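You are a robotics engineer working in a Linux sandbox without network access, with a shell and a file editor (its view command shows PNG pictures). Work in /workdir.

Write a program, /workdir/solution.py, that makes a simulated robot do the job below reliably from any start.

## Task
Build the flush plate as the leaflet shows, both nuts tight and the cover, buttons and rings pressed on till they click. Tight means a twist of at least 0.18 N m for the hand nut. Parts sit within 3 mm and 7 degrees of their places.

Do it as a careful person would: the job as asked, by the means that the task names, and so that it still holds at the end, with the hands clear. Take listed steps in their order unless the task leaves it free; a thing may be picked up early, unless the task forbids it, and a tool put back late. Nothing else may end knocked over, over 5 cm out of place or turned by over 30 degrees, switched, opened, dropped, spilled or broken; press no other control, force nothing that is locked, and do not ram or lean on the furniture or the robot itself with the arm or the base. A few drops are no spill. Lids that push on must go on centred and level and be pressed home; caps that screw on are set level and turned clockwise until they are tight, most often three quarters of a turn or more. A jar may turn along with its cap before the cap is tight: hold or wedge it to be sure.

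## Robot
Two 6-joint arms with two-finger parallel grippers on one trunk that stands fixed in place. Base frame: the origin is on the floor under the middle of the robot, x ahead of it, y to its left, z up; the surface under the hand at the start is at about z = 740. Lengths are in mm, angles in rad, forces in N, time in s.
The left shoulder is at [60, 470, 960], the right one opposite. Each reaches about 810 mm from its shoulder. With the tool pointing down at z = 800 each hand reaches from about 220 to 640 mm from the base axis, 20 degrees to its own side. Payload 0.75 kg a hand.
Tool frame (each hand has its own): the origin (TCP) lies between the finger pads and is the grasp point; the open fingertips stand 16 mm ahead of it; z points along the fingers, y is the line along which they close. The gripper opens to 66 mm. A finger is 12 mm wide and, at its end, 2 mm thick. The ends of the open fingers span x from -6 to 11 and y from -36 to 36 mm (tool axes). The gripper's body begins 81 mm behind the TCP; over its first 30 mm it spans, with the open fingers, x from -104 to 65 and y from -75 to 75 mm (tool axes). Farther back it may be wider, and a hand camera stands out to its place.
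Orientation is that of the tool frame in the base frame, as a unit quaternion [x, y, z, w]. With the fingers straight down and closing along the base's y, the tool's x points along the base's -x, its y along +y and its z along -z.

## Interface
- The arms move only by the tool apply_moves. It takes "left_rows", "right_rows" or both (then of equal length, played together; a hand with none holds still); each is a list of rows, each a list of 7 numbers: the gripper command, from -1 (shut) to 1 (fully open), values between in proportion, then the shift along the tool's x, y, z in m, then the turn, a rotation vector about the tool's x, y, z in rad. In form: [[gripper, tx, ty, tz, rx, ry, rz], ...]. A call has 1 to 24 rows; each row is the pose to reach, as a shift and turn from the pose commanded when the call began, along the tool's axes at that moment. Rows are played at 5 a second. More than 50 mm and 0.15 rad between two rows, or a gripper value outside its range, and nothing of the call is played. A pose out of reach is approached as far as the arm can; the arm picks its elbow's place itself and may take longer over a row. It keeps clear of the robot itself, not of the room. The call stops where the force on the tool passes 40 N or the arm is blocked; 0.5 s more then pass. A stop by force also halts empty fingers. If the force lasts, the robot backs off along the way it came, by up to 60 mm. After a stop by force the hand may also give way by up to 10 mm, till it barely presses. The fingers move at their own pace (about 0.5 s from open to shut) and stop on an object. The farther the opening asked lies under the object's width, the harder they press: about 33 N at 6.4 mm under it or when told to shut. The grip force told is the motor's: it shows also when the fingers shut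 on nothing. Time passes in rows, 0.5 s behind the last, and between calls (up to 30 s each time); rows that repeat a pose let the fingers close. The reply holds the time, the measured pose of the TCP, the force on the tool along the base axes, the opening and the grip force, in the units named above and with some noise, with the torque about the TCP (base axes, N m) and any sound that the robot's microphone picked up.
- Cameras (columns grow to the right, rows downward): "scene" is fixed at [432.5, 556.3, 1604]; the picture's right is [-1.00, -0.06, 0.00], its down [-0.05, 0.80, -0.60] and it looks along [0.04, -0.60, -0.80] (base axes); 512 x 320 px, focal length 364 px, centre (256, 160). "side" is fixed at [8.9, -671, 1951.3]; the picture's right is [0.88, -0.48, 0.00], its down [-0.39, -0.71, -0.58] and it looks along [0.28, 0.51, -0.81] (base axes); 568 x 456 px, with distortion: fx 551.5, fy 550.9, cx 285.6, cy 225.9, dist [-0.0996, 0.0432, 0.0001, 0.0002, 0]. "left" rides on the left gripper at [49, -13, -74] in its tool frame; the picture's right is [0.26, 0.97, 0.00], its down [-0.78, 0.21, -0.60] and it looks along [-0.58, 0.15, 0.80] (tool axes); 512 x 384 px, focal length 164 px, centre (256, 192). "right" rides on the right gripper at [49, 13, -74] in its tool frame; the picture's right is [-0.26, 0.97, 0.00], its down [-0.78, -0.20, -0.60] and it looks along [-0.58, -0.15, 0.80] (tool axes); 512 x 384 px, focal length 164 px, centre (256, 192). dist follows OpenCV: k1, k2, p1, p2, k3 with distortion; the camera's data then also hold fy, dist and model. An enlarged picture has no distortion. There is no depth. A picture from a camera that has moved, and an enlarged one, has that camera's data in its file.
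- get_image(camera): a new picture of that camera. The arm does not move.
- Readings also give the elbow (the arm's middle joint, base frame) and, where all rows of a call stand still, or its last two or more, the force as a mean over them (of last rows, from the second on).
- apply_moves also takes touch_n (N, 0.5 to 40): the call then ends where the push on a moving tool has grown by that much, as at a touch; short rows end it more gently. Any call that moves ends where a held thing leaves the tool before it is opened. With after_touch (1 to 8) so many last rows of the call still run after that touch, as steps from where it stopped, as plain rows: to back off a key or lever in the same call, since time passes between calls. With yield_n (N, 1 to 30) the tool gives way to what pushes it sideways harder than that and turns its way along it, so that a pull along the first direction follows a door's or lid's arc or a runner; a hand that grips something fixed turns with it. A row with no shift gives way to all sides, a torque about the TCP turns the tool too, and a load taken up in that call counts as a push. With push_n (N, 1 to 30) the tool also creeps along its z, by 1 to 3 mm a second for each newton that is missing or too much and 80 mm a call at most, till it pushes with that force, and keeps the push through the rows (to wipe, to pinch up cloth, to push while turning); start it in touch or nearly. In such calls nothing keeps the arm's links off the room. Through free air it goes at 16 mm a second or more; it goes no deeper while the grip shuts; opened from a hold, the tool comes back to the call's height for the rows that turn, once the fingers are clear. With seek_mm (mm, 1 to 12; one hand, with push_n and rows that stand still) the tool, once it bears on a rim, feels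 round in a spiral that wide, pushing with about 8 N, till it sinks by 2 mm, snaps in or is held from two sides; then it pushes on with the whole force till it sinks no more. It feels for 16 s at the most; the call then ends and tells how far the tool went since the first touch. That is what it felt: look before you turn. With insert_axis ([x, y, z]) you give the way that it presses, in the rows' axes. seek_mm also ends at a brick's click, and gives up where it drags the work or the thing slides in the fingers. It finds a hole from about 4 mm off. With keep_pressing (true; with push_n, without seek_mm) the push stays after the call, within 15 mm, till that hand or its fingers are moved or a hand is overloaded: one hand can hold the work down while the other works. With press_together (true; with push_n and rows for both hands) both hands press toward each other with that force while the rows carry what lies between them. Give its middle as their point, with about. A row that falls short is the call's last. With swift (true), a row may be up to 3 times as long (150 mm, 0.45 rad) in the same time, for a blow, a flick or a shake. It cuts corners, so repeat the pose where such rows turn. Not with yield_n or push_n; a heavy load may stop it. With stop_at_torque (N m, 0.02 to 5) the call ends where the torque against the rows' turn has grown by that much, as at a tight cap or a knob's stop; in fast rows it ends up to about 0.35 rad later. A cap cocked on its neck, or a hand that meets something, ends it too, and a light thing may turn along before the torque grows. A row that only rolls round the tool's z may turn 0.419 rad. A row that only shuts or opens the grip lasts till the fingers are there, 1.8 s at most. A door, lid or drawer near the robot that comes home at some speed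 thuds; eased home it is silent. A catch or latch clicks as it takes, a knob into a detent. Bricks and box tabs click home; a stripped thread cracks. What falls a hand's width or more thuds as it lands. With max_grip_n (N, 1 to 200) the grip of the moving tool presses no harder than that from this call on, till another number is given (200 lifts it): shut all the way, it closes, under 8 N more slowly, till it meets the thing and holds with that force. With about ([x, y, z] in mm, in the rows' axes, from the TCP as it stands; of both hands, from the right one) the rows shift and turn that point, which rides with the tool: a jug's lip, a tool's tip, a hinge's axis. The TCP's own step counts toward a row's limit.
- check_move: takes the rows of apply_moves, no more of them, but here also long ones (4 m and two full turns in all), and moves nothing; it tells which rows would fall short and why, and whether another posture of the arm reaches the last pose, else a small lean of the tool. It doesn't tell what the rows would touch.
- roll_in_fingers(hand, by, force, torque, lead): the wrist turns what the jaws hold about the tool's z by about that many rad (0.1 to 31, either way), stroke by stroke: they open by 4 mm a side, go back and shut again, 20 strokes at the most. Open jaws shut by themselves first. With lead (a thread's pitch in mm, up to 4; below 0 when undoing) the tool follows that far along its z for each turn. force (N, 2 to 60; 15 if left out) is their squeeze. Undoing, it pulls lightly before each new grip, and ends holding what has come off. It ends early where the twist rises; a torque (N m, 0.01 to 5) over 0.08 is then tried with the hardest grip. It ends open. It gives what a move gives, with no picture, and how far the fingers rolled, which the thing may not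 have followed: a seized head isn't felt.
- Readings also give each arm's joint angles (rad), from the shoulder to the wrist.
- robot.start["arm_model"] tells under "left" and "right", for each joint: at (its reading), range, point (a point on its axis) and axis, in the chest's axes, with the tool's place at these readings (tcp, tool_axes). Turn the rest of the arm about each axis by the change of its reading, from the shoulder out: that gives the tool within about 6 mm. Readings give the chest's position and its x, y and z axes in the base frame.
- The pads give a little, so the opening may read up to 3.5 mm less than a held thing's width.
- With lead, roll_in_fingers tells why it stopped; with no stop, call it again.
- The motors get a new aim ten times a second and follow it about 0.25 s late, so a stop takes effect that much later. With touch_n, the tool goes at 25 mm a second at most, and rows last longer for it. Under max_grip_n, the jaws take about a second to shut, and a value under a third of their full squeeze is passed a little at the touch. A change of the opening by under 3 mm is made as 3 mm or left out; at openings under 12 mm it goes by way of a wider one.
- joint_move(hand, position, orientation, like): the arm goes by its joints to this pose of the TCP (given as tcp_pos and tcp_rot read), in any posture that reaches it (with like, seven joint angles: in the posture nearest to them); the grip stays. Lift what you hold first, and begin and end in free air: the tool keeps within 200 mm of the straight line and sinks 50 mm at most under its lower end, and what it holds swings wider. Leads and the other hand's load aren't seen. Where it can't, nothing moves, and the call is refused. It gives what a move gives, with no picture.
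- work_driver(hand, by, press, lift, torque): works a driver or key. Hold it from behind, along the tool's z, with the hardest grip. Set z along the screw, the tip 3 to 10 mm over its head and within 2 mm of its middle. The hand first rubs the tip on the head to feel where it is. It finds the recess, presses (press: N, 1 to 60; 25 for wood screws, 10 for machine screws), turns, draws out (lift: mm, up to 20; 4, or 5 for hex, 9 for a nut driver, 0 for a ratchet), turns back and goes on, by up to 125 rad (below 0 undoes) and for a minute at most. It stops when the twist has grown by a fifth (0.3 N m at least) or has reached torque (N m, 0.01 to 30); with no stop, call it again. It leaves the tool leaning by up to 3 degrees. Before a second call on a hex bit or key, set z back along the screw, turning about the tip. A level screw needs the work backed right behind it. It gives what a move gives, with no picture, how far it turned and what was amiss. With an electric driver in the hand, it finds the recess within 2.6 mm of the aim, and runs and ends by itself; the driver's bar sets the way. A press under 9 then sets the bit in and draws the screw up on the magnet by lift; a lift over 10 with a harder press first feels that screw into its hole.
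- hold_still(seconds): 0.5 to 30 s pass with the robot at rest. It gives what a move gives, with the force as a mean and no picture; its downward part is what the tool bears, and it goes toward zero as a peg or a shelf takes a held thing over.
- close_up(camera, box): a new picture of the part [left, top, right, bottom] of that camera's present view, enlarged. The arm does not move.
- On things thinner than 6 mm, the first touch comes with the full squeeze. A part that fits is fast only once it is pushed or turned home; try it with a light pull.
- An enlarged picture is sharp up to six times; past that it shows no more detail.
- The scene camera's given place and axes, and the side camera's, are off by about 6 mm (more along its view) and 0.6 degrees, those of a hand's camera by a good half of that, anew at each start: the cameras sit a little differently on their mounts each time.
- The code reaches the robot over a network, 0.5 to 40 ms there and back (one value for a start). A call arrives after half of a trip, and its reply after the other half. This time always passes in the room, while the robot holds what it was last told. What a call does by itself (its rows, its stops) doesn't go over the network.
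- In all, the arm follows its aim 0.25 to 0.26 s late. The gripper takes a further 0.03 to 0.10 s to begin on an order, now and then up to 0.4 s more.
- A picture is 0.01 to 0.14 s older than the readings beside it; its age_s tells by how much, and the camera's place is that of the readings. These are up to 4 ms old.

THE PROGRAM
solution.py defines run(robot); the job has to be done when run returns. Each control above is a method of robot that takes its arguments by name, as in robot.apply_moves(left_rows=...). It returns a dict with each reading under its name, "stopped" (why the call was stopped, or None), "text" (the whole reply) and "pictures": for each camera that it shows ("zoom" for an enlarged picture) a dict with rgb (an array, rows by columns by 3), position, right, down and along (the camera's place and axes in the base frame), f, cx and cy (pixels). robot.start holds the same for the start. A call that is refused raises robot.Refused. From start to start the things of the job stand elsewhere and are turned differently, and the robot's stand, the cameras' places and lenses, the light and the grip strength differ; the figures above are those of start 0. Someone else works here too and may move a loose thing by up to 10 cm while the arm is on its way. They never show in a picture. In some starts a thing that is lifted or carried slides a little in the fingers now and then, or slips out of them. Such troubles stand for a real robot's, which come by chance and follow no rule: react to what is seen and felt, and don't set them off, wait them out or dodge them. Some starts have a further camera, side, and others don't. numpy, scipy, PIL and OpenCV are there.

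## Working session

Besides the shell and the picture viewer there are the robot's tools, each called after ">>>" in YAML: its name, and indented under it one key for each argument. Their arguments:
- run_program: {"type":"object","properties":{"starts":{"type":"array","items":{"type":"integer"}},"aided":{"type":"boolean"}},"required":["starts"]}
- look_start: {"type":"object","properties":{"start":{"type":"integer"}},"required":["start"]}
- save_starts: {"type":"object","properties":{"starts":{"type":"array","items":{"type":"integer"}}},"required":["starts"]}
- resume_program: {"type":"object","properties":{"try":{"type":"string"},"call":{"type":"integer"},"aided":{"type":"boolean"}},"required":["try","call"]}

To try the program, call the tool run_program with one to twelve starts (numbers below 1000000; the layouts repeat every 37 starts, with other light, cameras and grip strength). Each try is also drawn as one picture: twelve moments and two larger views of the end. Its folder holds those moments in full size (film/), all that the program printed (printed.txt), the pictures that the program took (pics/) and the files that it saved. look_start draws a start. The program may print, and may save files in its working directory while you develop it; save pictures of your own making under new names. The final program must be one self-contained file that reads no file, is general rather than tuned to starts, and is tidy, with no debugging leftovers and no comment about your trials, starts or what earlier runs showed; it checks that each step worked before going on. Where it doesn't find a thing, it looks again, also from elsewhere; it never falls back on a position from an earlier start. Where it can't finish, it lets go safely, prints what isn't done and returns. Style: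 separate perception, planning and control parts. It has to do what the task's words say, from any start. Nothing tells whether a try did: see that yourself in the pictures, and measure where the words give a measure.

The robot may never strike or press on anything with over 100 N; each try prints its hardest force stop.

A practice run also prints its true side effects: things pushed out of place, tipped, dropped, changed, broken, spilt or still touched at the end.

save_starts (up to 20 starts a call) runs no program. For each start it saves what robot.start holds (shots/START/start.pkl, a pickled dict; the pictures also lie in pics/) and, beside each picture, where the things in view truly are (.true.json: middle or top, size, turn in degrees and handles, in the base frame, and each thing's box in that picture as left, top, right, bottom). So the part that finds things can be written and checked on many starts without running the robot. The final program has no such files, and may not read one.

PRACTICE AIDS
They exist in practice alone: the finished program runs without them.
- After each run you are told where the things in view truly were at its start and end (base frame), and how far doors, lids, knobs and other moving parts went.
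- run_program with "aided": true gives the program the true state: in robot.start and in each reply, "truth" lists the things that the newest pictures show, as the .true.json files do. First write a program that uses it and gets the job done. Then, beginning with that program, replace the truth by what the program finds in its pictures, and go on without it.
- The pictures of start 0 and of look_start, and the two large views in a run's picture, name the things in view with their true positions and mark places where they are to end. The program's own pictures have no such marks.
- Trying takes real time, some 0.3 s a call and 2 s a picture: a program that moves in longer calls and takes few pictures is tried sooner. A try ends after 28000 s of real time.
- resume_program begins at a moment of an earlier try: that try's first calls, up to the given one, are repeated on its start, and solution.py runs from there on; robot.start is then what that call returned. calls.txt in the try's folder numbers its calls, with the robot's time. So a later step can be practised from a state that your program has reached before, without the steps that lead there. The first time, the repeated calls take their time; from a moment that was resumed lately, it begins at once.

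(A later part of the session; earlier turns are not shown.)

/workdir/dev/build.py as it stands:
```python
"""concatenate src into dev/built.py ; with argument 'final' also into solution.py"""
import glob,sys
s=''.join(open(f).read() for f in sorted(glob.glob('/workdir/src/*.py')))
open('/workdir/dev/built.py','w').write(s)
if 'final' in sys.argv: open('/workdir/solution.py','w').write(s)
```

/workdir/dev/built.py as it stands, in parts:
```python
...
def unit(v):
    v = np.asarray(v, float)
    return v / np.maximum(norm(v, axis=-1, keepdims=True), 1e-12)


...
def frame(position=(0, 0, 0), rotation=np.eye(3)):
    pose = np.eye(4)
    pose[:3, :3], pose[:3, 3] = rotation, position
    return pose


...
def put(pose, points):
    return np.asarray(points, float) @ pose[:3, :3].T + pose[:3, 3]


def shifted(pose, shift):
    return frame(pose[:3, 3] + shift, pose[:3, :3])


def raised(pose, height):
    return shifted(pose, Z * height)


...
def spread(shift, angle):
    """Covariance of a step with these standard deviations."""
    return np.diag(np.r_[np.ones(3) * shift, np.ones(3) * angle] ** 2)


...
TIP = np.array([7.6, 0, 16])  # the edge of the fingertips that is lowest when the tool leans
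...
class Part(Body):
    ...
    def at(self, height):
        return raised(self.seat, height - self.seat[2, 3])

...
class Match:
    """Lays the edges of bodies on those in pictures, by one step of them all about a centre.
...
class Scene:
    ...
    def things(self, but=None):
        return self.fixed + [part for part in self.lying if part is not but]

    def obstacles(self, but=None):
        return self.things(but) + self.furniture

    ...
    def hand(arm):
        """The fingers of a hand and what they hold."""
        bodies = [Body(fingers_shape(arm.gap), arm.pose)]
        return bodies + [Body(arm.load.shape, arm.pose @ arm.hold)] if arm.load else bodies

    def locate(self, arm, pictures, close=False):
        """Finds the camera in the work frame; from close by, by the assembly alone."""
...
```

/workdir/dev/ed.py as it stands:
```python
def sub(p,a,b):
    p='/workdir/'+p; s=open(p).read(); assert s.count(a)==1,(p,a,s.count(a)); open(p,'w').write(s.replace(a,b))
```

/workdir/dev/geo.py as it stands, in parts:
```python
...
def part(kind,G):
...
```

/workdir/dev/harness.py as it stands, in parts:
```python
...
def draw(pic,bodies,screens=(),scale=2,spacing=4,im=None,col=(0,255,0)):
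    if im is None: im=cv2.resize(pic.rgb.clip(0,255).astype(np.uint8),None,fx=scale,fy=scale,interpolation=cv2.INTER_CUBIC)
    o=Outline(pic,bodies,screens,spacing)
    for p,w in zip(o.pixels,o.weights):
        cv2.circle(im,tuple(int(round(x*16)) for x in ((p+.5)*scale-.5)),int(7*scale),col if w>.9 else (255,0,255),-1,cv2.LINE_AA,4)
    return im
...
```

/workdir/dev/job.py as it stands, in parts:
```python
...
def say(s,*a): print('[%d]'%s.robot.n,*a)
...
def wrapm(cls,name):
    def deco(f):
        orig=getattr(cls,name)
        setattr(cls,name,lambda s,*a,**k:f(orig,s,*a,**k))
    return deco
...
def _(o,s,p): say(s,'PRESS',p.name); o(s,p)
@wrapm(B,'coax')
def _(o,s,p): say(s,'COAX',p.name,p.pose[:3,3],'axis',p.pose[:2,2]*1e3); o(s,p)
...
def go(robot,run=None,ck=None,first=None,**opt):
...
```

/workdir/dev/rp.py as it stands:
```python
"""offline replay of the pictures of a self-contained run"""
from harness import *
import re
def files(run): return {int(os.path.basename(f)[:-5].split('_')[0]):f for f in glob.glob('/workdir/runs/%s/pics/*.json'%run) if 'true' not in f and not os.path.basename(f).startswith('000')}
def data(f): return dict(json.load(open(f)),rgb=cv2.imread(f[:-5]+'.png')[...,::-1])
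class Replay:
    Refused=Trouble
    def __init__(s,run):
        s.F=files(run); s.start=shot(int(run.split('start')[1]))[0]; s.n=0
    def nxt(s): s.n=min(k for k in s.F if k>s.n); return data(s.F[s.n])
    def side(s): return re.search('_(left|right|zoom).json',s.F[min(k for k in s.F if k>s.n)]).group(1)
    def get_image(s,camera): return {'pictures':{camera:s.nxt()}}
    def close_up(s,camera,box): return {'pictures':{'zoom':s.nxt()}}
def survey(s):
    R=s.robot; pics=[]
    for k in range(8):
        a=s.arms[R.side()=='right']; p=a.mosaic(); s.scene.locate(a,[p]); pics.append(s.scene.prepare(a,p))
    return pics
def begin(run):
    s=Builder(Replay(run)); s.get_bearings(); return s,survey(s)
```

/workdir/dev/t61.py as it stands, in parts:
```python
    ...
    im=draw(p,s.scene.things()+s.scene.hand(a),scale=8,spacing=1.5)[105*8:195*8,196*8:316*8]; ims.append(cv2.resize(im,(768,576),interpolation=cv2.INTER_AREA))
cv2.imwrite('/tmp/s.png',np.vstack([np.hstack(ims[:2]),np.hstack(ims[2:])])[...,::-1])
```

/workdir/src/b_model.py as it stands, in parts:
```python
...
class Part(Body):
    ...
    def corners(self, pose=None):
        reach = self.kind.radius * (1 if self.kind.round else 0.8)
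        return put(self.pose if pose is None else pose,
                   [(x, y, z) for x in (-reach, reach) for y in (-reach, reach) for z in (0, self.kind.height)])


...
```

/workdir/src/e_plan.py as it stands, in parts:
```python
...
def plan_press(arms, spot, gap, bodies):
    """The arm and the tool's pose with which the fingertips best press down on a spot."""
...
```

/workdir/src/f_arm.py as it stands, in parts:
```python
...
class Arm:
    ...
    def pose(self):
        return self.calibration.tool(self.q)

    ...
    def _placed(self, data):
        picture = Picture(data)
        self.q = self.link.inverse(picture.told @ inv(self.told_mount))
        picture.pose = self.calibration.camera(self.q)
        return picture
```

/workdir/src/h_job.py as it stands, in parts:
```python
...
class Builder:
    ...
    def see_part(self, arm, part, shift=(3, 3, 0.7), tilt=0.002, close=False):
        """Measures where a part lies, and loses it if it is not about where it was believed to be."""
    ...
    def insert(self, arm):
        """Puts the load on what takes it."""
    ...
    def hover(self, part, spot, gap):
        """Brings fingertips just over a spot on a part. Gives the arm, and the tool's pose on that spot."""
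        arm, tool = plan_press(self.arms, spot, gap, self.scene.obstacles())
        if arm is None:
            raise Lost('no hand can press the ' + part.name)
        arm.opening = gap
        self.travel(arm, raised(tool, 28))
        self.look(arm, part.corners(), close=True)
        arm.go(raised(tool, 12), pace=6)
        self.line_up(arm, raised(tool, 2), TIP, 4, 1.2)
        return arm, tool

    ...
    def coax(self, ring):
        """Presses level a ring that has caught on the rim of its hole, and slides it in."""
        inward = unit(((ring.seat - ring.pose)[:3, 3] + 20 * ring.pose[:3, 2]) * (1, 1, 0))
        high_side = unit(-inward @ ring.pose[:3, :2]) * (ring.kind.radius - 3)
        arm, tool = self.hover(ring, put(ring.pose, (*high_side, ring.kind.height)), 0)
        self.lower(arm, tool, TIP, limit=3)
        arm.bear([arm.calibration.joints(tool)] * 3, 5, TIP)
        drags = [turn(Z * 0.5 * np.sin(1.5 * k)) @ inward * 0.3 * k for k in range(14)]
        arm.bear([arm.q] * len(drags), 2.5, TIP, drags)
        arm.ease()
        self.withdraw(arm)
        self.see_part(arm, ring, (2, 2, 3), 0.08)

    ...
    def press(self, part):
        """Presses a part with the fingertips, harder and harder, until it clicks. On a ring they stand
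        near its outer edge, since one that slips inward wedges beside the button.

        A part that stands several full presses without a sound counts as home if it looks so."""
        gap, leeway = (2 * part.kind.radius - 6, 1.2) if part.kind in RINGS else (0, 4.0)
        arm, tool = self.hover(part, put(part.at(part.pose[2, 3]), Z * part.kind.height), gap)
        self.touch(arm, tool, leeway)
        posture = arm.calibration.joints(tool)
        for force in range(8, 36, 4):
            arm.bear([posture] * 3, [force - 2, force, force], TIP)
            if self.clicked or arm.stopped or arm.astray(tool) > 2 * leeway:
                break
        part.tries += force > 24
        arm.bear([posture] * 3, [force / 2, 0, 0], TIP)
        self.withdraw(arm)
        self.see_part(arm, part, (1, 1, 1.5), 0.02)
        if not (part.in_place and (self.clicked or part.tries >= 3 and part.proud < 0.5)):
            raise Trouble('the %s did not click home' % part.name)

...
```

```bash
cd /workdir/dev; cat > t64.py <<'E'
from rp import *
s,pics=begin('071_start287756'); R=s.robot; a=s.arms[0]
P=s.scene.parts
for p in P[:10]: p.pose,p.seated=p.seat,True
def pic(n,run=None):
    d=data(files(run)[n] if run else R.F[n]); return a._placed(d)
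def look(ns,close=True,gap=66):
    a.gap=gap; ps=[pic(n) for n in ns]; s.scene.locate(a,ps,close); return ps
ring=P[10]
look((815,816),False);look((824,825),False,58);look((827,828),False,58);look((831,832,833),True,58)
ring.pose=ring.at(42)
look((844,845),True,66);look((848,849),True,53.2)
ps=look((852,853),True,53.2)
def tell(tag,p):
    y=unit(a.pose[:3,1]*(1,1,0)); x=np.cross(y,Z); d=put(a.pose,TIP)-ring.seat[:3,3]
    print(tag,'believed tip off seat: along %.1f across %.1f z %.1f roll %.3f'%(d@x,d@y,d[2],a.pose[2,1]),end=' | ')
    p.screens=s.scene.hand(a)
    m=Match([p],[ring],spread((2,2,1),.03),ring.pose[:3,3]+Z*8,s.scene.things(ring)); print('ring seen off: along %.1f across %.1f z %.1f'%(m.step[:3]@x,m.step[:3]@y,m.step[2]),'tilt about along %.3f'%(m.step[3:]@x),'%.2f'%m.share,end=' | ')
    f=s.scene.hand(a)[0]
    m=Match([p],[f],spread(1,.002),put(a.pose,TIP)); print('fingers seen off: along %.1f across %.1f z %.1f'%(m.step[:3]@x,m.step[:3]@y,m.step[2]),'%.2f'%m.share)
    return draw(p,s.scene.things()+s.scene.hand(a),scale=1.4,spacing=1.5)
ims=[tell('look',ps[1])]
for run in ('076','077','075'):
    F=files(run+'_start287756'); n=[k for k in F if 'zoom' in F[k]][-1]; p=pic(n,run+'_start287756'); ims.append(tell(run,p))
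cv2.imwrite('/tmp/s.png',np.vstack([np.hstack(ims[:2]),np.hstack(ims[2:])])[...,::-1])
E
python t64.py
```

```text
look believed tip off seat: along -2.8 across 1.8 z 38.2 roll 0.002 | ring seen off: along 0.3 across 0.3 z -0.0 tilt about along 0.000 0.89 | fingers seen off: along 0.0 across 0.0 z -0.1 0.95
076 believed tip off seat: along -0.1 across -1.7 z 18.4 roll -0.002 | ring seen off: along 0.1 across 0.5 z 0.0 tilt about along -0.000 0.91 | fingers seen off: along 0.5 across 0.1 z -0.4 0.85
077 believed tip off seat: along -3.9 across -1.7 z 10.6 roll 0.020 | ring seen off: along -0.3 across 1.1 z 0.3 tilt about along -0.062 0.95 | fingers seen off: along -0.2 across -0.0 z 0.1 0.88
075 believed tip off seat: along -5.9 across -1.8 z 9.8 roll 0.040 | ring seen off: along -0.7 across 1.3 z 0.0 tilt about along -0.055 0.95 | fingers seen off: along -0.1 across -0.0 z 0.0 0.89
```

View /tmp/s.png

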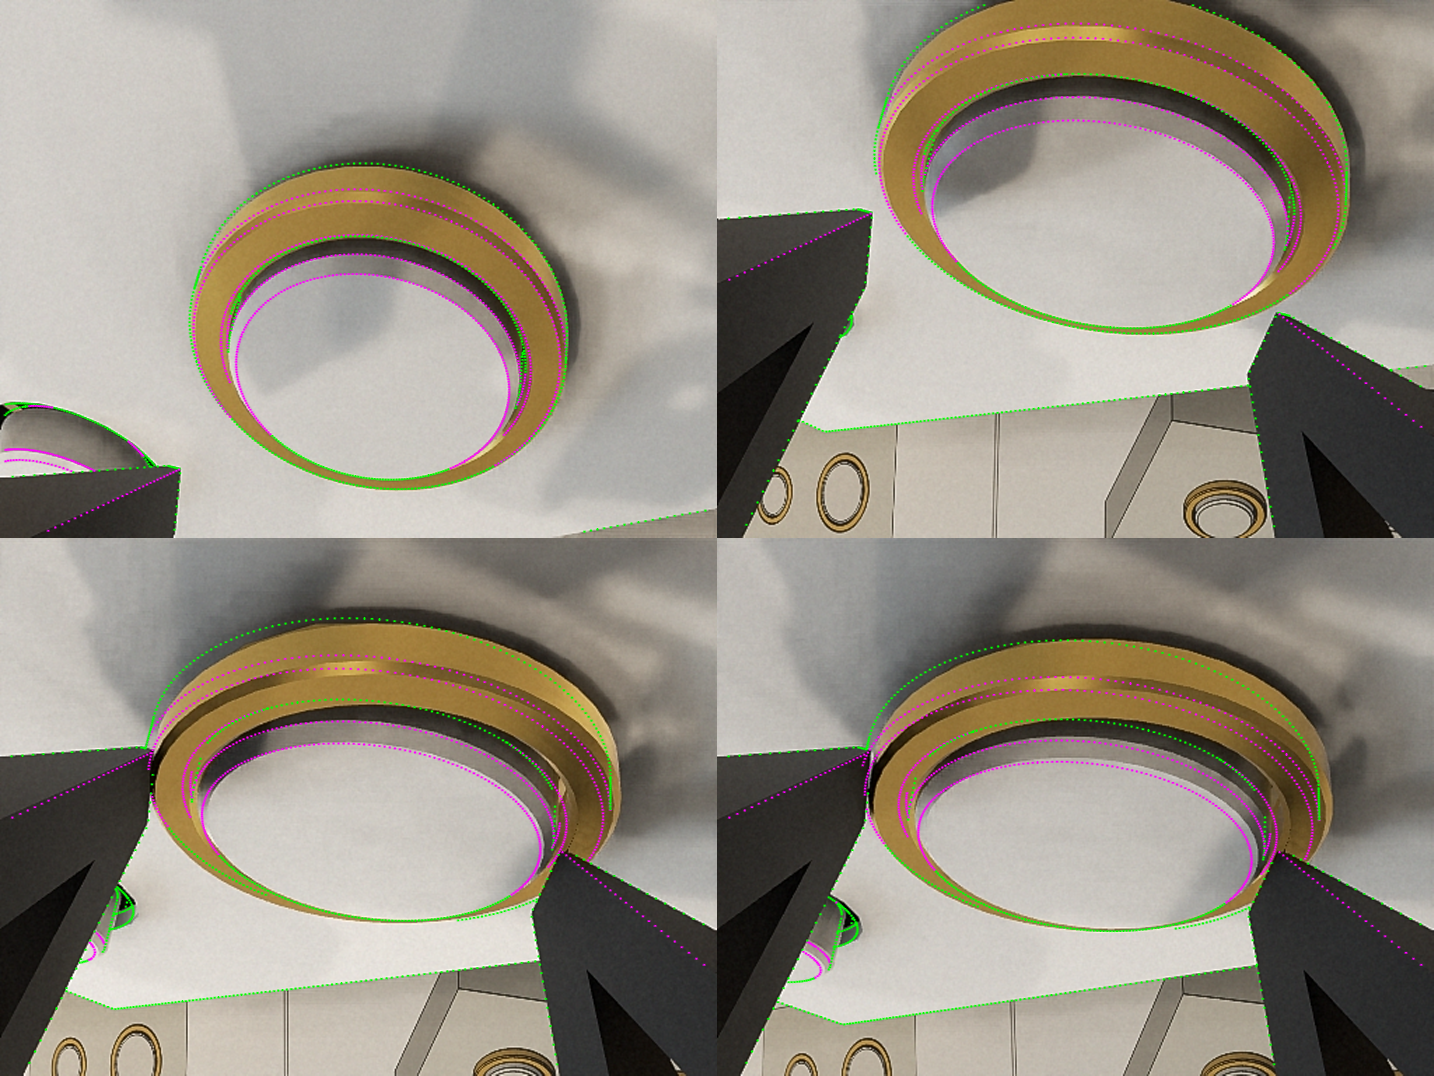

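```bash
cd /workdir; cat > /tmp/e.py <<'E'
import sys; sys.path.insert(0,'/workdir/dev')
from ed import sub
sub('src/h_job.py','''        """Brings fingertips just over a spot on a part. Gives the arm, and the tool's pose on that spot."""
        arm, tool = plan_press(self.arms, spot, gap, self.scene.obstacles())
''','''        """Brings fingertips just over a spot in a part's frame. Gives the arm, and the tool's pose on that spot."""
        believed = put(part.pose, spot)
        arm, tool = plan_press(self.arms, believed, gap, self.scene.obstacles())
''')
sub('src/h_job.py','''        self.look(arm, part.corners(), close=True)
        arm.go(raised(tool, 12), pace=6)
''','''        self.see_part(arm, part, (1, 1, 1), 0.02, close=True)
        tool = shifted(tool, put(part.pose, spot) - believed)
        arm.go(raised(tool, 12), pace=6)
''')
sub('src/h_job.py',"self.hover(ring, put(ring.pose, (*high_side, ring.kind.height)), 0)","self.hover(ring, (*high_side, ring.kind.height), 0)")
sub('src/h_job.py','''until it clicks. On a ring they stand
        near its outer edge, since one that slips inward wedges beside the button.
''','''until it clicks. On a ring they must
        land closely, since one that slips off it tips it or wedges beside the button.
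''')
sub('src/h_job.py',"(2 * part.kind.radius - 6, 1.2)","(2 * part.kind.radius - 7, 1.2)")
sub('src/h_job.py',"self.hover(part, put(part.at(part.pose[2, 3]), Z * part.kind.height), gap)","self.hover(part, Z * part.kind.height, gap)")
sub('dev/job.py',"""@wrapm(B,'coax')""","""@wrapm(B,'touch')
def _(o,s,a,tool,lee):
    n=s.robot.n; o(s,a,tool,lee); d=put(a.pose,TIP)-put(tool,TIP); y=tool[:3,1]
    say(s,'    touch %d across %.1f along %.1f z %.1f'%(s.robot.n-n,d@y,d@np.cross(y,Z),d[2]))
@wrapm(B,'coax')""")
E
python /tmp/e.py; python dev/build.py; sed -n '/^class Part/,/^def /p' src/b_model.py | head -60; cat > solution.py <<'E'
import sys; sys.path.insert(0,'/workdir/dev')
from job import *
def run(robot): go(robot)
E
```

```text
class Part(Body):
    """A part: where it is believed to be, and where it belongs.

    On its way down it first meets what takes it at the height `entry`, and comes to rest at the
    height `rest`, give or take its `leeway`, until it is screwed or pressed home."""

    def __init__(self, name, kind, place, entry, rest, home):
        super().__init__(kind.shape)
        self.name, self.kind, self.seat, self.entry, self.rest = name, kind, level(*place, home), entry, rest
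        self.leeway = 1.6 if kind in RINGS else 3.0
        self.pose, self.seated, self.secured, self.tries = None, False, False, 0
        self.last_seen, self.sought_at = None, []

    def lose(self):
        self.pose, self.seated, self.last_seen, self.sought_at = None, False, self.pose, []

    @property
    def in_place(self):
        """Whether it lies on what takes it, about as far down as it goes by itself."""
        if self.pose is None:
            return False
        if self.kind is SPRING:  # coils show their place less exactly, but this near they must be round the rod
            return norm((self.pose - self.seat)[:3, 3]) < 8
        return self.lines_up(self.pose, self.rest + self.leeway, self.leeway / 20)

    def round_button(self, pose):
        """Whether it is a ring that has its button in it at this pose, though it may have missed its hole."""
        return self.kind in RINGS and self.lines_up(pose, self.entry - 4, 0.3, 6)

    def lines_up(self, pose, height, tilt, shift=3.0):
        """Whether a pose is in line with its place, within this height, tilt and shift."""
        turned = 0 if self.kind.round else np.abs(wrap(yaw_of(pose) - np.array(self.kind.spins))).min()
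        return (norm(pose[:2, 3] - self.seat[:2, 3]) < shift and self.seat[2, 3] - 3 < pose[2, 3] < height
                and tilt_of(pose) < tilt and turned < 0.06)

    @property
    def proud(self):
        """How far it stands above its home."""
        return self.pose[2, 3] - self.seat[2, 3]

    def at(self, height):
        return raised(self.seat, height - self.seat[2, 3])

    def corners(self, pose=None):
        reach = self.kind.radius * (1 if self.kind.round else 0.8)
        return put(self.pose if pose is None else pose,
                   [(x, y, z) for x in (-reach, reach) for y in (-reach, reach) for z in (0, self.kind.height)])


def parts_list():
```

>>> run_program:
  starts: [287756,444011,555026,333022,35,322]
  aided: true

```text
start 287756: the program ran to its end; ended at 1149 s after 857 calls; force stops 0; side effects: none; picture: runs/078_start287756/film.png
truly, at the start (base frame, mm): cross brace middle [707.0, 205.0, 764.0], turned -90.0 degrees; red push rod middle [431.0, 13.0, 766.0], turned 33.0 degrees; return spring middle [481.0, 182.0, 756.0], turned 104.0 degrees; blue push rod middle [463.0, 278.0, 766.0], turned -68.0 degrees; return spring middle [422.0, 195.0, 756.0], turned -107.0 degrees; hand nut middle [430.0, 133.0, 757.0], turned 51.0 degrees; large flush button middle [454.0, -138.0, 761.0], turned 3.0 degrees; hand nut middle [624.0, 257.0, 757.0], turned 177.0 degrees; small flush button middle [472.0, -258.0, 761.0], turned -90.0 degrees; cover plate middle [596.0, -269.0, 767.0], turned -90.0 degrees; large trim ring middle [617.0, 130.0, 754.0], turned -90.0 degrees; small trim ring middle [472.0, -331.0, 754.0], turned -90.0 degrees; back plate middle [572.0, -35.0, 769.0], turned -90.0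 degrees; flush plate board middle [602.0, -45.0, 749.0], turned -90.0 degrees; flush plate leaflet middle [733.0, -105.0, 897.0], turned -90.0 degrees
truly, at the end (base frame, mm): cross brace middle [571.0, -36.0, 762.0], turned -90.0 degrees; red push rod middle [571.0, 6.0, 774.0], turned 48.0 degrees; return spring middle [571.0, 6.0, 774.0], turned 46.0 degrees; blue push rod middle [570.0, -78.0, 774.0], turned -99.0 degrees; return spring middle [570.0, -78.0, 774.0], turned -138.0 degrees; hand nut middle [613.0, -36.0, 775.0], turned -9.0 degrees; large flush button middle [570.0, 6.0, 793.0], turned 34.0 degrees; hand nut middle [529.0, -36.0, 775.0], turned 110.0 degrees; small flush button middle [570.0, -78.0, 793.0], turned -105.0 degrees; cover plate middle [571.0, -36.0, 777.0], turned -90.0 degrees; large trim ring middle [571.0, 6.0, 796.0], turned -106.0 degrees; small trim ring middle [571.0, -78.0, 796.0], turned -88.0 degrees; guest soap middle [485.0, -430.0, 751.0], turned -90.0 degrees; green guest tray left front ear middle [472.0, -558.0, 741.0], turned to -0.0 degrees (shut 90.0, open 0.0); lip balm tin middle [568.0, -430.0, 750.0], turned -90.0 degrees; green guest tray left inner wall middle [548.0, -512.0, 741.0], turned to -0.0 degrees (shut 90.0, open 0.0)
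truly, parts that move: green guest tray left inner wall turns from 90 (shut) to 0 (open) degrees: -0 at the start, -0 to -0 on the way, -0 at the end; green guest tray left front ear turns from 90 (shut) to 0 (open) degrees: -0 at the start, -0 to -0 on the way, -0 at the end
The flush plate is built.;  calls 857 MB 394

start 444011: the program ran to its end; ended at 969 s after 734 calls; force stops 0; side effects: none; picture: runs/078_start444011/film.png
truly, at the start (base frame, mm): cross brace middle [557.0, 305.0, 764.0], turned -90.0 degrees; red push rod middle [465.0, 279.0, 766.0], turned 2.0 degrees; return spring middle [480.0, 377.0, 756.0], turned -104.0 degrees; blue push rod middle [407.0, 316.0, 766.0], turned -49.0 degrees; return spring middle [330.0, 90.0, 756.0], turned -14.0 degrees; hand nut middle [440.0, 359.0, 757.0], turned 14.0 degrees; large flush button middle [315.0, -7.0, 761.0], turned 167.0 degrees; hand nut middle [343.0, 358.0, 757.0], turned -45.0 degrees; small flush button middle [289.0, -90.0, 761.0], turned -101.0 degrees; cover plate middle [446.0, -169.0, 767.0], turned -90.0 degrees; large trim ring middle [467.0, 230.0, 754.0], turned -90.0 degrees; small trim ring middle [291.0, -226.0, 754.0], turned 83.0 degrees; back plate middle [422.0, 65.0, 769.0], turned -90.0 degrees; flush plate leaflet middle [584.0, -5.0, 897.0], turned -90.0 degrees; flush plate board middle [452.0, 55.0, 749.0], turned -90.0 degrees; guest soap middle [335.0, -330.0, 751.0], turned -90.0 degrees
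truly, at the end (base frame, mm): cross brace middle [419.0, 69.0, 762.0], turned -90.0 degrees; red push rod middle [419.0, 111.0, 774.0], turned -30.0 degrees; return spring middle [419.0, 27.0, 774.0], turned -149.0 degrees; blue push rod middle [419.0, 26.0, 774.0], turned -67.0 degrees; return spring middle [419.0, 111.0, 774.0], turned -1.0 degrees; hand nut middle [461.0, 68.0, 775.0], turned -65.0 degrees; large flush button middle [419.0, 111.0, 793.0], turned 152.0 degrees; hand nut middle [377.0, 68.0, 775.0], turned -140.0 degrees; small flush button middle [419.0, 26.0, 793.0], turned -71.0 degrees; cover plate middle [419.0, 68.0, 777.0], turned -90.0 degrees; large trim ring middle [419.0, 110.0, 796.0], turned -75.0 degrees; small trim ring middle [419.0, 26.0, 796.0], turned 113.0 degrees; guest soap middle [335.0, -330.0, 751.0], turned -90.0 degrees; green guest tray left front ear middle [322.0, -458.0, 741.0], turned to -0.0 degrees (shut 90.0, open 0.0); green guest tray left inner wall middle [398.0, -412.0, 741.0], turned to -0.0 degrees (shut 90.0, open 0.0); lip balm tin middle [418.0, -330.0, 750.0], turned -90.0 degrees
truly, parts that move: green guest tray left inner wall turns from 90 (shut) to 0 (open) degrees: -0 at the start, -0 to -0 on the way, -0 at the end; green guest tray left front ear turns from 90 (shut) to 0 (open) degrees: -0 at the start, -0 to -0 on the way, -0 at the end; green guest tray left wall top turns from 90 (shut) to 0 (open) degrees: -0 at the start, -0 to -0 on the way, -0 at the end
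The flush plate is built.;  calls 734 MB 291

start 555026: the program ran to its end; ended at 1182 s after 823 calls; force stops 0; side effects: none; picture: runs/078_start555026/film.png
truly, at the start (base frame, mm): cross brace middle [707.0, 305.0, 764.0], turned -90.0 degrees; red push rod middle [462.0, 41.0, 766.0], turned -118.0 degrees; return spring middle [448.0, 105.0, 756.0], turned 100.0 degrees; blue push rod middle [519.0, 234.0, 766.0], turned 66.0 degrees; return spring middle [499.0, 378.0, 756.0], turned 17.0 degrees; hand nut middle [475.0, 253.0, 757.0], turned -145.0 degrees; large flush button middle [424.0, -59.0, 761.0], turned 139.0 degrees; hand nut middle [591.0, 372.0, 757.0], turned 126.0 degrees; small flush button middle [447.0, -170.0, 761.0], turned 134.0 degrees; cover plate middle [596.0, -169.0, 767.0], turned -90.0 degrees; large trim ring middle [600.0, 261.0, 754.0], turned -115.0 degrees; small trim ring middle [443.0, -244.0, 754.0], turned -66.0 degrees; back plate middle [572.0, 65.0, 769.0], turned -90.0 degrees; flush plate board middle [602.0, 55.0, 749.0], turned -90.0 degrees; guest soap middle [485.0, -330.0, 751.0], turned -90.0 degrees; flush plate leaflet middle [734.0, -5.0, 897.0], turned -90.0 degrees
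truly, at the end (base frame, mm): cross brace middle [571.0, 65.0, 762.0], turned -90.0 degrees; red push rod middle [571.0, 107.0, 774.0], turned -104.0 degrees; return spring middle [571.0, 108.0, 774.0], turned 114.0 degrees; blue push rod middle [571.0, 23.0, 774.0], turned 34.0 degrees; hand nut middle [529.0, 65.0, 775.0], turned 171.0 degrees; large flush button middle [571.0, 107.0, 793.0], turned 169.0 degrees; hand nut middle [613.0, 65.0, 775.0], turned 86.0 degrees; small flush button middle [571.0, 23.0, 793.0], turned 43.0 degrees; cover plate middle [571.0, 65.0, 777.0], turned -90.0 degrees; large trim ring middle [571.0, 107.0, 796.0], turned -130.0 degrees; small trim ring middle [571.0, 23.0, 796.0], turned -138.0 degrees; guest soap middle [485.0, -330.0, 751.0], turned -90.0 degrees; green guest tray left front ear middle [472.0, -458.0, 741.0], turned to -0.0 degrees (shut 90.0, open 0.0); green guest tray left inner wall middle [548.0, -412.0, 741.0], turned to -0.0 degrees (shut 90.0, open 0.0); green guest tray left wall top middle [548.0, -435.0, 741.0], turned to -0.0 degrees (shut 90.0, open 0.0); green guest tray front wall middle [471.0, -585.0, 741.0], turned to -0.0 degrees (shut 90.0, open 0.0)
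truly, parts that move: green guest tray left inner wall turns from 90 (shut) to 0 (open) degrees: -0 at the start, -0 to -0 on the way, -0 at the end; green guest tray left front ear turns from 90 (shut) to 0 (open) degrees: -0 at the start, -0 to -0 on the way, -0 at the end; green guest tray left wall top turns from 90 (shut) to 0 (open) degrees: -0 at the start, -0 to -0 on the way, -0 at the end; green guest tray front wall turns from 90 (shut) to 0 (open) degrees: -0 at the start, -0 to -0 on the way, -0 at the end
The flush plate is built.;  calls 823 MB 563

start 333022: the program ran to its end; ended at 1379 s after 1008 calls; force stops 0; side effects: none; picture: runs/078_start333022/film.png
truly, at the start (base frame, mm): cross brace middle [657.0, 255.0, 764.0], turned -90.0 degrees; red push rod middle [441.0, 31.0, 766.0], turned 89.0 degrees; return spring middle [386.0, 278.0, 756.0], turned -36.0 degrees; blue push rod middle [417.0, -13.0, 766.0], turned 167.0 degrees; return spring middle [570.0, 275.0, 756.0], turned 153.0 degrees; hand nut middle [386.0, -51.0, 757.0], turned -130.0 degrees; large flush button middle [406.0, -140.0, 761.0], turned -171.0 degrees; hand nut middle [366.0, 108.0, 757.0], turned -33.0 degrees; small flush button middle [388.0, -205.0, 761.0], turned -27.0 degrees; cover plate middle [546.0, -219.0, 767.0], turned -90.0 degrees; large trim ring middle [440.0, 198.0, 754.0], turned 140.0 degrees; small trim ring middle [422.0, -281.0, 754.0], turned -90.0 degrees; back plate middle [522.0, 15.0, 769.0], turned -90.0 degrees; flush plate board middle [552.0, 5.0, 749.0], turned -90.0 degrees; flush plate leaflet middle [684.0, -55.0, 897.0], turned -90.0 degrees; guest soap middle [435.0, -380.0, 751.0], turned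 -90.0 degrees
truly, at the end (base frame, mm): cross brace middle [524.0, 13.0, 762.0], turned -90.0 degrees; return spring middle [524.0, -30.0, 774.0], turned -163.0 degrees; blue push rod middle [523.0, -29.0, 774.0], turned 172.0 degrees; hand nut middle [566.0, 13.0, 775.0], turned -166.0 degrees; large flush button middle [524.0, 55.0, 793.0], turned -156.0 degrees; small flush button middle [523.0, -29.0, 793.0], turned 2.0 degrees; cover plate middle [524.0, 13.0, 777.0], turned -90.0 degrees; large trim ring middle [524.0, 55.0, 796.0], turned 154.0 degrees; small trim ring middle [524.0, -29.0, 796.0], turned -83.0 degrees; guest soap middle [435.0, -380.0, 751.0], turned -90.0 degrees; green guest tray left front ear middle [422.0, -508.0, 741.0], turned to -0.0 degrees (shut 90.0, open 0.0); lip balm tin middle [518.0, -380.0, 750.0], turned -90.0 degrees; green guest tray left inner wall middle [498.0, -462.0, 741.0], turned to -0.0 degrees (shut 90.0, open 0.0); green guest tray left wall top middle [498.0, -485.0, 741.0], turned to -0.0 degrees (shut 90.0, open 0.0); green guest tray left outer wall middle [498.0, -508.0, 741.0], turned to 0.0 degrees (shut 90.0, open 0.0); green guest tray front wall middle [421.0, -635.0, 741.0], turned to -0.0 degrees (shut 90.0, open 0.0)
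truly, parts that move: green guest tray left inner wall turns from 90 (shut) to 0 (open) degrees: -0 at the start, -0 to -0 on the way, -0 at the end; green guest tray left front ear turns from 90 (shut) to 0 (open) degrees: -0 at the start, -0 to -0 on the way, -0 at the end; green guest tray left wall top turns from 90 (shut) to 0 (open) degrees: -0 at the start, -0 to -0 on the way, -0 at the end; green guest tray left outer wall turns from 90 (shut) to 0 (open) degrees: 0 at the start, 0 to 0 on the way, 0 at the end; green guest tray front wall turns from 90 (shut) to 0 (open) degrees: -0 at the start, -0 to -0 on the way, -0 at the end
The flush plate is built.;  calls 1008 MB 320

start 35: the program ran to its end; ended at 1112 s after 803 calls; force stops 0; side effects: none; picture: runs/078_start35/film.png
truly, at the start (base frame, mm): cross brace middle [607.0, 155.0, 764.0], turned -90.0 degrees; red push rod middle [378.0, -189.0, 766.0], turned 179.0 degrees; return spring middle [435.0, 34.0, 756.0], turned 169.0 degrees; blue push rod middle [365.0, 198.0, 766.0], turned -171.0 degrees; return spring middle [525.0, 228.0, 756.0], turned 58.0 degrees; hand nut middle [367.0, 30.0, 757.0], turned -104.0 degrees; large flush button middle [338.0, -46.0, 761.0], turned -76.0 degrees; hand nut middle [488.0, 153.0, 757.0], turned 29.0 degrees; small flush button middle [330.0, -297.0, 761.0], turned 48.0 degrees; cover plate middle [496.0, -319.0, 767.0], turned -90.0 degrees; large trim ring middle [407.0, 108.0, 754.0], turned 129.0 degrees; small trim ring middle [335.0, -393.0, 754.0], turned -151.0 degrees; back plate middle [472.0, -85.0, 769.0], turned -90.0 degrees; flush plate board middle [502.0, -95.0, 749.0], turned -90.0 degrees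; flush plate leaflet middle [633.0, -155.0, 897.0], turned -90.0 degrees
truly, at the end (base frame, mm): cross brace middle [473.0, -84.0, 762.0], turned -90.0 degrees; red push rod middle [472.0, -42.0, 774.0], turned 179.0 degrees; return spring middle [473.0, -42.0, 774.0], turned 155.0 degrees; blue push rod middle [472.0, -126.0, 774.0], turned 69.0 degrees; return spring middle [472.0, -127.0, 774.0], turned -62.0 degrees; hand nut middle [515.0, -84.0, 775.0], turned -155.0 degrees; large flush button middle [472.0, -42.0, 793.0], turned -92.0 degrees; hand nut middle [431.0, -84.0, 775.0], turned -29.0 degrees; small flush button middle [472.0, -126.0, 793.0], turned 64.0 degrees; cover plate middle [473.0, -84.0, 777.0], turned -90.0 degrees; large trim ring middle [473.0, -42.0, 796.0], turned 98.0 degrees; small trim ring middle [472.0, -126.0, 796.0], turned -122.0 degrees; guest soap middle [385.0, -480.0, 751.0], turned -90.0 degrees; lip balm tin middle [468.0, -480.0, 750.0], turned -90.0 degrees; green guest tray left front ear middle [372.0, -608.0, 741.0], turned to -0.0 degrees (shut 90.0, open 0.0); green guest tray left inner wall middle [448.0, -562.0, 741.0], turned to -0.0 degrees (shut 90.0, open 0.0)
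truly, parts that move: green guest tray left inner wall turns from 90 (shut) to 0 (open) degrees: -0 at the start, -0 to -0 on the way, -0 at the end; green guest tray left front ear turns from 90 (shut) to 0 (open) degrees: -0 at the start, -0 to -0 on the way, -0 at the end
The flush plate is built.;  calls 803 MB 405

start 322: the program ran to its end; ended at 1231 s after 881 calls; force stops 0; side effects: none; picture: runs/078_start322/film.png
truly, at the start (base frame, mm): cross brace middle [707.0, 305.0, 764.0], turned -90.0 degrees; red push rod middle [462.0, 41.0, 766.0], turned -118.0 degrees; return spring middle [448.0, 105.0, 756.0], turned 100.0 degrees; blue push rod middle [519.0, 234.0, 766.0], turned 66.0 degrees; return spring middle [499.0, 378.0, 756.0], turned 17.0 degrees; hand nut middle [475.0, 253.0, 757.0], turned -145.0 degrees; large flush button middle [424.0, -59.0, 761.0], turned 139.0 degrees; hand nut middle [591.0, 372.0, 757.0], turned 126.0 degrees; small flush button middle [447.0, -170.0, 761.0], turned 134.0 degrees; cover plate middle [596.0, -169.0, 767.0], turned -90.0 degrees; large trim ring middle [600.0, 261.0, 754.0], turned -115.0 degrees; small trim ring middle [443.0, -244.0, 754.0], turned -66.0 degrees; guest soap middle [485.0, -330.0, 751.0], turned -90.0 degrees; lip balm tin middle [568.0, -330.0, 750.0], turned -90.0 degrees; back plate middle [572.0, 65.0, 769.0], turned -90.0 degrees; flush plate board middle [602.0, 55.0, 749.0], turned -90.0 degrees
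truly, at the end (base frame, mm): cross brace middle [570.0, 70.0, 762.0], turned -90.0 degrees; red push rod middle [570.0, 111.0, 774.0], turned -104.0 degrees; return spring middle [570.0, 111.0, 774.0], turned 114.0 degrees; blue push rod middle [570.0, 27.0, 774.0], turned 34.0 degrees; hand nut middle [528.0, 69.0, 775.0], turned 167.0 degrees; large flush button middle [570.0, 111.0, 793.0], turned 170.0 degrees; hand nut middle [612.0, 69.0, 775.0], turned 90.0 degrees; small flush button middle [570.0, 27.0, 793.0], turned 43.0 degrees; cover plate middle [570.0, 69.0, 777.0], turned -90.0 degrees; large trim ring middle [570.0, 111.0, 796.0], turned -130.0 degrees; small trim ring middle [570.0, 27.0, 796.0], turned -139.0 degrees; guest soap middle [485.0, -330.0, 751.0], turned -90.0 degrees; green guest tray left front ear middle [472.0, -458.0, 741.0], turned to -0.0 degrees (shut 90.0, open 0.0); green guest tray left inner wall middle [548.0, -412.0, 741.0], turned to -0.0 degrees (shut 90.0, open 0.0); green guest tray left wall top middle [548.0, -435.0, 741.0], turned to -0.0 degrees (shut 90.0, open 0.0); green guest tray left outer wall middle [548.0, -458.0, 741.0], turned to 0.0 degrees (shut 90.0, open 0.0)
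truly, parts that move: green guest tray left inner wall turns from 90 (shut) to 0 (open) degrees: -0 at the start, -0 to -0 on the way, -0 at the end; green guest tray left front ear turns from 90 (shut) to 0 (open) degrees: -0 at the start, -0 to -0 on the way, -0 at the end; green guest tray left wall top turns from 90 (shut) to 0 (open) degrees: -0 at the start, -0 to -0 on the way, -0 at the end; green guest tray front wall turns from 90 (shut) to 0 (open) degrees: -0 at the start, -0 to -0 on the way, -0 at the end; green guest tray left outer wall turns from 90 (shut) to 0 (open) degrees: 0 at the start, 0 to 0 on the way, 0 at the end
The flush plate is built.;  calls 881 MB 546
```

```bash
cd /workdir; python dev/build.py final; cp solution.py dev/solution_079.py; for d in runs/078_*; do echo == $d; grep -h "watch\|Trying\|STOP.*force\|LOSE\|COAX" $d/o.txt | grep -v torque | cut -c1-150; grep -h "touch " $d/o.txt | awk '{printf "(%s %s %s) ",$3,$5,$7}'; echo; done
```

```text
== runs/078_start287756
[585] CLOSER [ 0.  0. 25.] 65
      watch [-0.77 -0.42 -2.3   3.88 -2.27 -2.11] share 0.85 n 0 sd [0.11 0.11 0.14 0.94 0.91 0.77]
      watch [ 0.55 -0.1   1.43  4.36  0.2   2.29] share 0.89 n 0 sd [0.11 0.11 0.15 1.01 0.96 0.72]
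      watch [-0.05 -0.15  0.74  1.5   1.59  1.29] share 0.92 n 0 sd [0.11 0.13 0.21 1.28 1.09 0.73]
[846] CLOSER [ 0.  0. 25.] 65
(1 -0.5 0.2) (1 -1.2 0.0) (1 -0.6 -0.8) (3 0.1 -0.1) (1 0.3 0.4) 
== runs/078_start322
Trying again: the spring on the blue rod does not go in.
[583] CLOSER [ 0.  0. 25.] 65
      watch [ 1.81 -3.92 -1.55  9.15  0.75 13.23] share 0.85 n 0 sd [0.12 0.09 0.11 0.76 1.13 0.71]
      watch [ 0.09  0.43  0.91  0.1   1.19 -1.63] share 0.83 n 0 sd [0.1  0.09 0.12 0.9  0.78 0.88]
      watch [-0.75  0.54  0.62 -0.36  1.88 -0.72] share 0.88 n 0 sd [0.1  0.09 0.16 1.1  0.87 0.87]
[870] CLOSER [ 0.  0. 25.] 65
(1 0.3 0.3) (1 -1.1 -0.3) (1 0.4 -0.6) (1 -0.3 0.2) (8 -0.2 -0.1) 
== runs/078_start333022
Trying again: the spring on the red rod does not go in.
[641] CLOSER [ 0.  0. 25.] 65
      watch [-1.9   1.77 -0.14  2.68  4.07  2.51] share 0.85 n 0 sd [0.1  0.1  0.14 0.83 0.83 0.66]
      watch [-0.3   0.12  0.94 -0.11  2.11 -1.45] share 0.86 n 0 sd [0.1  0.09 0.14 0.83 0.84 0.64]
      watch [-0.02 -0.26  0.02  1.33  1.62  1.47] share 0.87 n 0 sd [0.09 0.09 0.15 0.91 0.92 0.63]
   LOSE small trim ring
Trying again: the small trim ring is not where it was expected.
[907] CLOSER [-100.06 -296.14   20.  ] 58.65
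[917] CLOSER [ -20.27 -277.06    5.53] 58.65
[994] CLOSER [ 0.  0. 25.] 65
(1 1.1 1.0) (1 -0.3 -0.6) (1 -1.1 0.0) (1 0.7 0.4) (1 -0.3 -0.3) 
== runs/078_start35
[546] CLOSER [ 0.  0. 25.] 65
      watch [-0.33  0.52  0.47  3.35 -0.2   0.4 ] share 0.88 n 0 sd [0.11 0.15 0.14 1.03 0.97 0.87]
      watch [-0.42 -0.22  0.09  0.97  1.31 -0.7 ] share 0.89 n 0 sd [0.1  0.12 0.13 0.9  0.95 0.73]
      watch [-0.15  0.6   0.54  0.29  1.04  1.28] share 0.91 n 0 sd [0.09 0.11 0.15 0.89 1.02 0.63]
[793] CLOSER [ 0.  0. 25.] 65
(1 0.4 0.6) (1 0.3 1.5) (1 -0.1 1.2) (1 -0.3 0.6) (1 -0.0 1.8) 
== runs/078_start444011
[467] CLOSER [ 0.  0. 25.] 65
      watch [ 2.83 -2.17  0.82  2.56 -0.75  3.85] share 0.81 n 0 sd [0.12 0.13 0.18 1.11 1.06 0.83]
      watch [ 0.52 -0.26  0.61  2.17 -0.61 -0.54] share 0.85 n 0 sd [0.11 0.11 0.15 0.98 1.   0.73]
      watch [-0.15  0.01  0.54 -1.6   0.15  1.11] share 0.86 n 0 sd [0.1  0.1  0.16 0.99 1.05 0.64]
[724] CLOSER [ 0.  0. 25.] 65
(1 0.7 0.9) (1 -0.8 1.2) (1 0.1 1.2) (1 0.4 1.1) (3 0.2 0.2) 
== runs/078_start555026
[511] CLOSER [ 0.  0. 25.] 65
      watch [ 0.7  -1.04 -1.54  8.51 -1.87  9.22] share 0.83 n 0 sd [0.11 0.09 0.13 0.8  0.81 0.76]
      watch [-0.2   0.16  0.34 -2.33  3.01 -2.04] share 0.78 n 0 sd [0.11 0.09 0.14 1.02 0.85 0.92]
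      watch [-0.54  0.89  0.35 -1.6   1.26 -1.97] share 0.86 n 0 sd [0.12 0.09 0.19 1.23 0.95 0.95]
[812] CLOSER [ 0.  0. 25.] 65
(1 -0.6 -0.2) (1 0.3 -0.6) (1 -0.0 -2.2) (1 0.6 0.6) (5 -0.4 -0.0) 
```

```bash
cd /workdir; awk '/FIT spring on the blue/{f=1} /INSPECT/{f=0} f' runs/078_start322/o.txt | cut -c1-170 | grep -v "locate" | head -120
```

```text
[436] FIT spring on the blue rod cpu 60 15:22:23 clock None
[436] TAKE spring on the blue rod left tilt 35 w 18 cost 1.8 from [-72.75 313.58  -0.44] to [  0. -42.  20.]
[439]   part spring on the blue rod [-0.16  0.14 -1.02 -0.   -0.    0.  ] share 0.68 n 0 [-72.91 313.71  -1.45]
     truth spring on the blue rod [-74. 316.   7.] yaw 17.0 tilt 0 [ 0. 14.]
[441]     up 1 h 4.5 [  0.69   0.62   0.     1.45 -10.03   0.03]
[445]     low 4 h 0.5 [-1.16 -0.47  0.   -2.03  1.49 -1.7 ] Fz 5.9
[449]   held [-2.45  0.18  0.58  3.31  0.13 -2.21] share 0.63 n 0 at [-68.97 314.27  25.15] axis [-9.28 12.94] gap 16.6
[453]   held [ 1.32  0.11 -1.   -4.82  0.45  3.22] share 0.60 n 0 at [ -0.42 -37.24  69.93] axis [-2.12 -4.25] gap 16.6
[455]     up 1 h 6.4 [  0.56  -0.84   0.   -10.19 -12.32   1.9 ]
[458]   held [-2.11  0.48  2.79  4.2   1.5  -2.89] share 0.65 n 0 at [  2.31 -43.33  47.35] axis [9.08 0.64] gap 16.6
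[463]     up 5 h 2.4 [ 0.99  1.09  0.   -3.65 -4.74  1.53]
[465]     low 2 h 21.3 [-0.12  1.25  0.    1.67  1.28 -0.62] Fz 7.9
        rub 1.5 h -0.1 Fz 6.3
        rub 2.2 h -0.0 Fz 6.7
        rub 3.0 h -0.1 Fz 7.5
[471]   held [-0.66  0.35  1.01  3.11  0.4  -3.35] share 0.74 n 0 at [ -0.56 -41.49  38.54] axis [11.09  0.11] gap 16.6
[472]     up 0 h 4.4 [  1.42  -0.67   0.    -7.4  -11.48   0.  ]
[475]   held [ 0.01  0.09  0.05  2.84  0.05 -2.35] share 0.74 n 0 at [ -2.67 -39.74  47.38] axis [9.48 1.39] gap 16.6
[476]     up 1 h 7.0 [-0.02 -0.18  0.   -4.85 -2.41  0.62]
[479]     low 3 h 21.8 [-0.42  0.61  0.   -4.09 -1.65 -1.64] Fz 5.7
        rub 1.5 h -0.3 Fz 6.0
        rub 2.2 h -0.5 Fz 6.9
        rub 3.0 h -0.1 Fz 7.2
[485]   held [ 1.46 -0.52 -1.86 -2.8  -0.21  3.11] share 0.71 n 0 at [ -5.24 -37.51  41.12] axis [-3.75 -3.18] gap 16.6
[487]     up 1 h 4.1 [ 1.22 -0.45  0.   -3.38 -9.32  2.49]
[490]   held [ 0.58  0.56 -0.12  4.36  0.03 -1.72] share 0.68 n 0 at [ -4.18 -38.24  47.89] axis [9.75 5.29] gap 16.6
[491]     up 1 h 6.4 [ -0.07  -0.43   0.    -4.81 -12.39   1.8 ]
[493]     low 2 h 25.9 [-2.95  1.38  0.    7.2   6.18 -2.58] Fz 6.9
        rub 1.5 h -0.2 Fz 5.7
        rub 2.2 h -0.4 Fz 6.0
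        rub 3.0 h -0.3 Fz 7.9
[499]   held [-1.29  0.14  2.16  3.12  0.55 -0.98] share 0.66 n 0 at [ -3.49 -39.41  44.29] axis [4.73 0.89] gap 16.6
[501]     up 1 h 7.3 [ 0.54 -0.58 -0.   -8.23 -6.06 -0.54]
[504]   held [-3.46  0.6   6.78  6.29 11.58  0.91] share 0.67 n 0 at [  4.4  -44.85  46.28] axis [11.14 -4.83] gap 16.6
[509]     up 5 h 6.7 [ 1.42  0.79 -0.   -3.3  -5.78  0.47]
[511]     low 2 h 23.6 [ 0.53  0.2   0.   -5.31 -2.51  4.3 ] Fz 5.2
        rub 1.5 h -0.2 Fz 7.5
        rub 2.2 h -0.2 Fz 7.0
        rub 3.0 h -0.0 Fz 6.3
[517]   held [ 0.46  0.26  0.04  3.38  0.2  -1.6 ] share 0.62 n 0 at [ -3.33 -39.77  41.77] axis [3.52 2.16] gap 16.6
[519]     up 1 h 3.8 [  0.3    0.79   0.    -6.03 -10.55  -2.74]
[522]   held [-0.15  0.34  0.11  0.22  0.05  1.68] share 0.73 n 0 at [ -1.07 -41.16  46.52] axis [ 6.63 -1.33] gap 16.6
[525]     up 3 h 2.1 [-0.14 -0.69  0.   -7.77 -6.57 -1.63]
[527]     low 2 h 26.1 [-2.24  1.43  0.    0.16  4.75 -3.44] Fz 6.3
        rub 1.5 h -0.6 Fz 7.5
        rub 2.2 h -1.1 Fz 6.9
[530]     low 1 h 25.0 [ 0.37  0.3   0.   -2.38 -1.85  3.29] Fz 8.2
        rub 3.0 h -0.3 Fz 6.9
[534]   held [-3.12  0.54  5.26  3.89 -0.11  0.79] share 0.64 n 0 at [ -0.08 -42.94  40.93] axis [ 8.37 -1.88] gap 16.6
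Trying again: the spring on the blue rod does not go in.
[538]   held [-1.94  0.22  1.65 -2.27 -0.14  2.24] share 0.62 n 0 at [-38.17 -41.23  53.28] axis [-5.9  -4.81] gap 16.6
[541]     up 2 h 2.9 [-0.48 -0.19  0.   -6.1  -4.4  -3.16]
[544]     low 3 h 0.9 [-0.65  0.47  0.   -8.51  0.22  6.09] Fz 3.4
[549]   part spring on the blue rod [-0.32  4.96 -0.4   0.   -0.   -0.  ] share 0.71 n 0 [-39.69 -35.62   6.85]
     truth spring on the blue rod [-42. -31.  15.] yaw -127.0 tilt 0 [ 8. 22.]
[549] TAKE spring on the blue rod left tilt 25 w 18 cost 2.9 from [-39.69 -35.62   6.85] to [  0. -42.  20.]
[552]   part spring on the blue rod [ 0.23 -0.28  0.45 -0.    0.    0.  ] share 0.74 n 0 [-39.46 -35.9    7.3 ]
     truth spring on the blue rod [-42. -31.  15.] yaw -127.0 tilt 0 [ 8. 22.]
[554]     up 1 h 3.4 [-0.06 -0.22  0.   -3.97 -3.5  -2.53]
[557]     low 3 h -0.7 [ 0.1   0.17  0.   -5.32 -4.77  3.65] Fz 4.0
[561]   held [-1.04  0.3  -0.67 -2.7  -0.08  1.3 ] share 0.79 n 0 at [-39.04 -35.81  34.33] axis [-5.72  5.53] gap 17.2
[564]   held [-0.12  0.06  0.52  1.13  0.02 -0.52] share 0.65 n 0 at [ -1.52 -40.44  67.31] axis [7.48 0.42] gap 17.2
[566]     up 1 h 12.0 [-0.3  -0.03  0.   -5.78 -3.37 -1.3 ]
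[569]   held [-0.1   0.11  0.06  4.92  0.02 -2.34] share 0.71 n 0 at [  2.25 -43.08  53.99] axis [-7.66 11.08] gap 17.2
[572]     up 3 h 1.3 [-0.44  0.51  0.   -3.58 -0.46  0.18]
[576]     low 4 h 0.6 [ 0.2   0.46  0.   -3.98 -0.23  3.83] Fz 2.9
[579]   held [ 0.36 -0.31 -1.78 -3.75  0.26  1.98] share 0.83 n 0 at [ -1.35 -41.23  19.32] axis [-3.02 -3.7 ] gap 17.2
[583]   part spring on the blue rod [-1.34  0.63  2.03  0.16 -0.14 -0.  ] share 0.74 n 0 [ -1.34 -41.37  20.03]
     truth spring on the blue rod [ -2. -38.  25.] yaw -96.0 tilt 0 [18. 32.]
```

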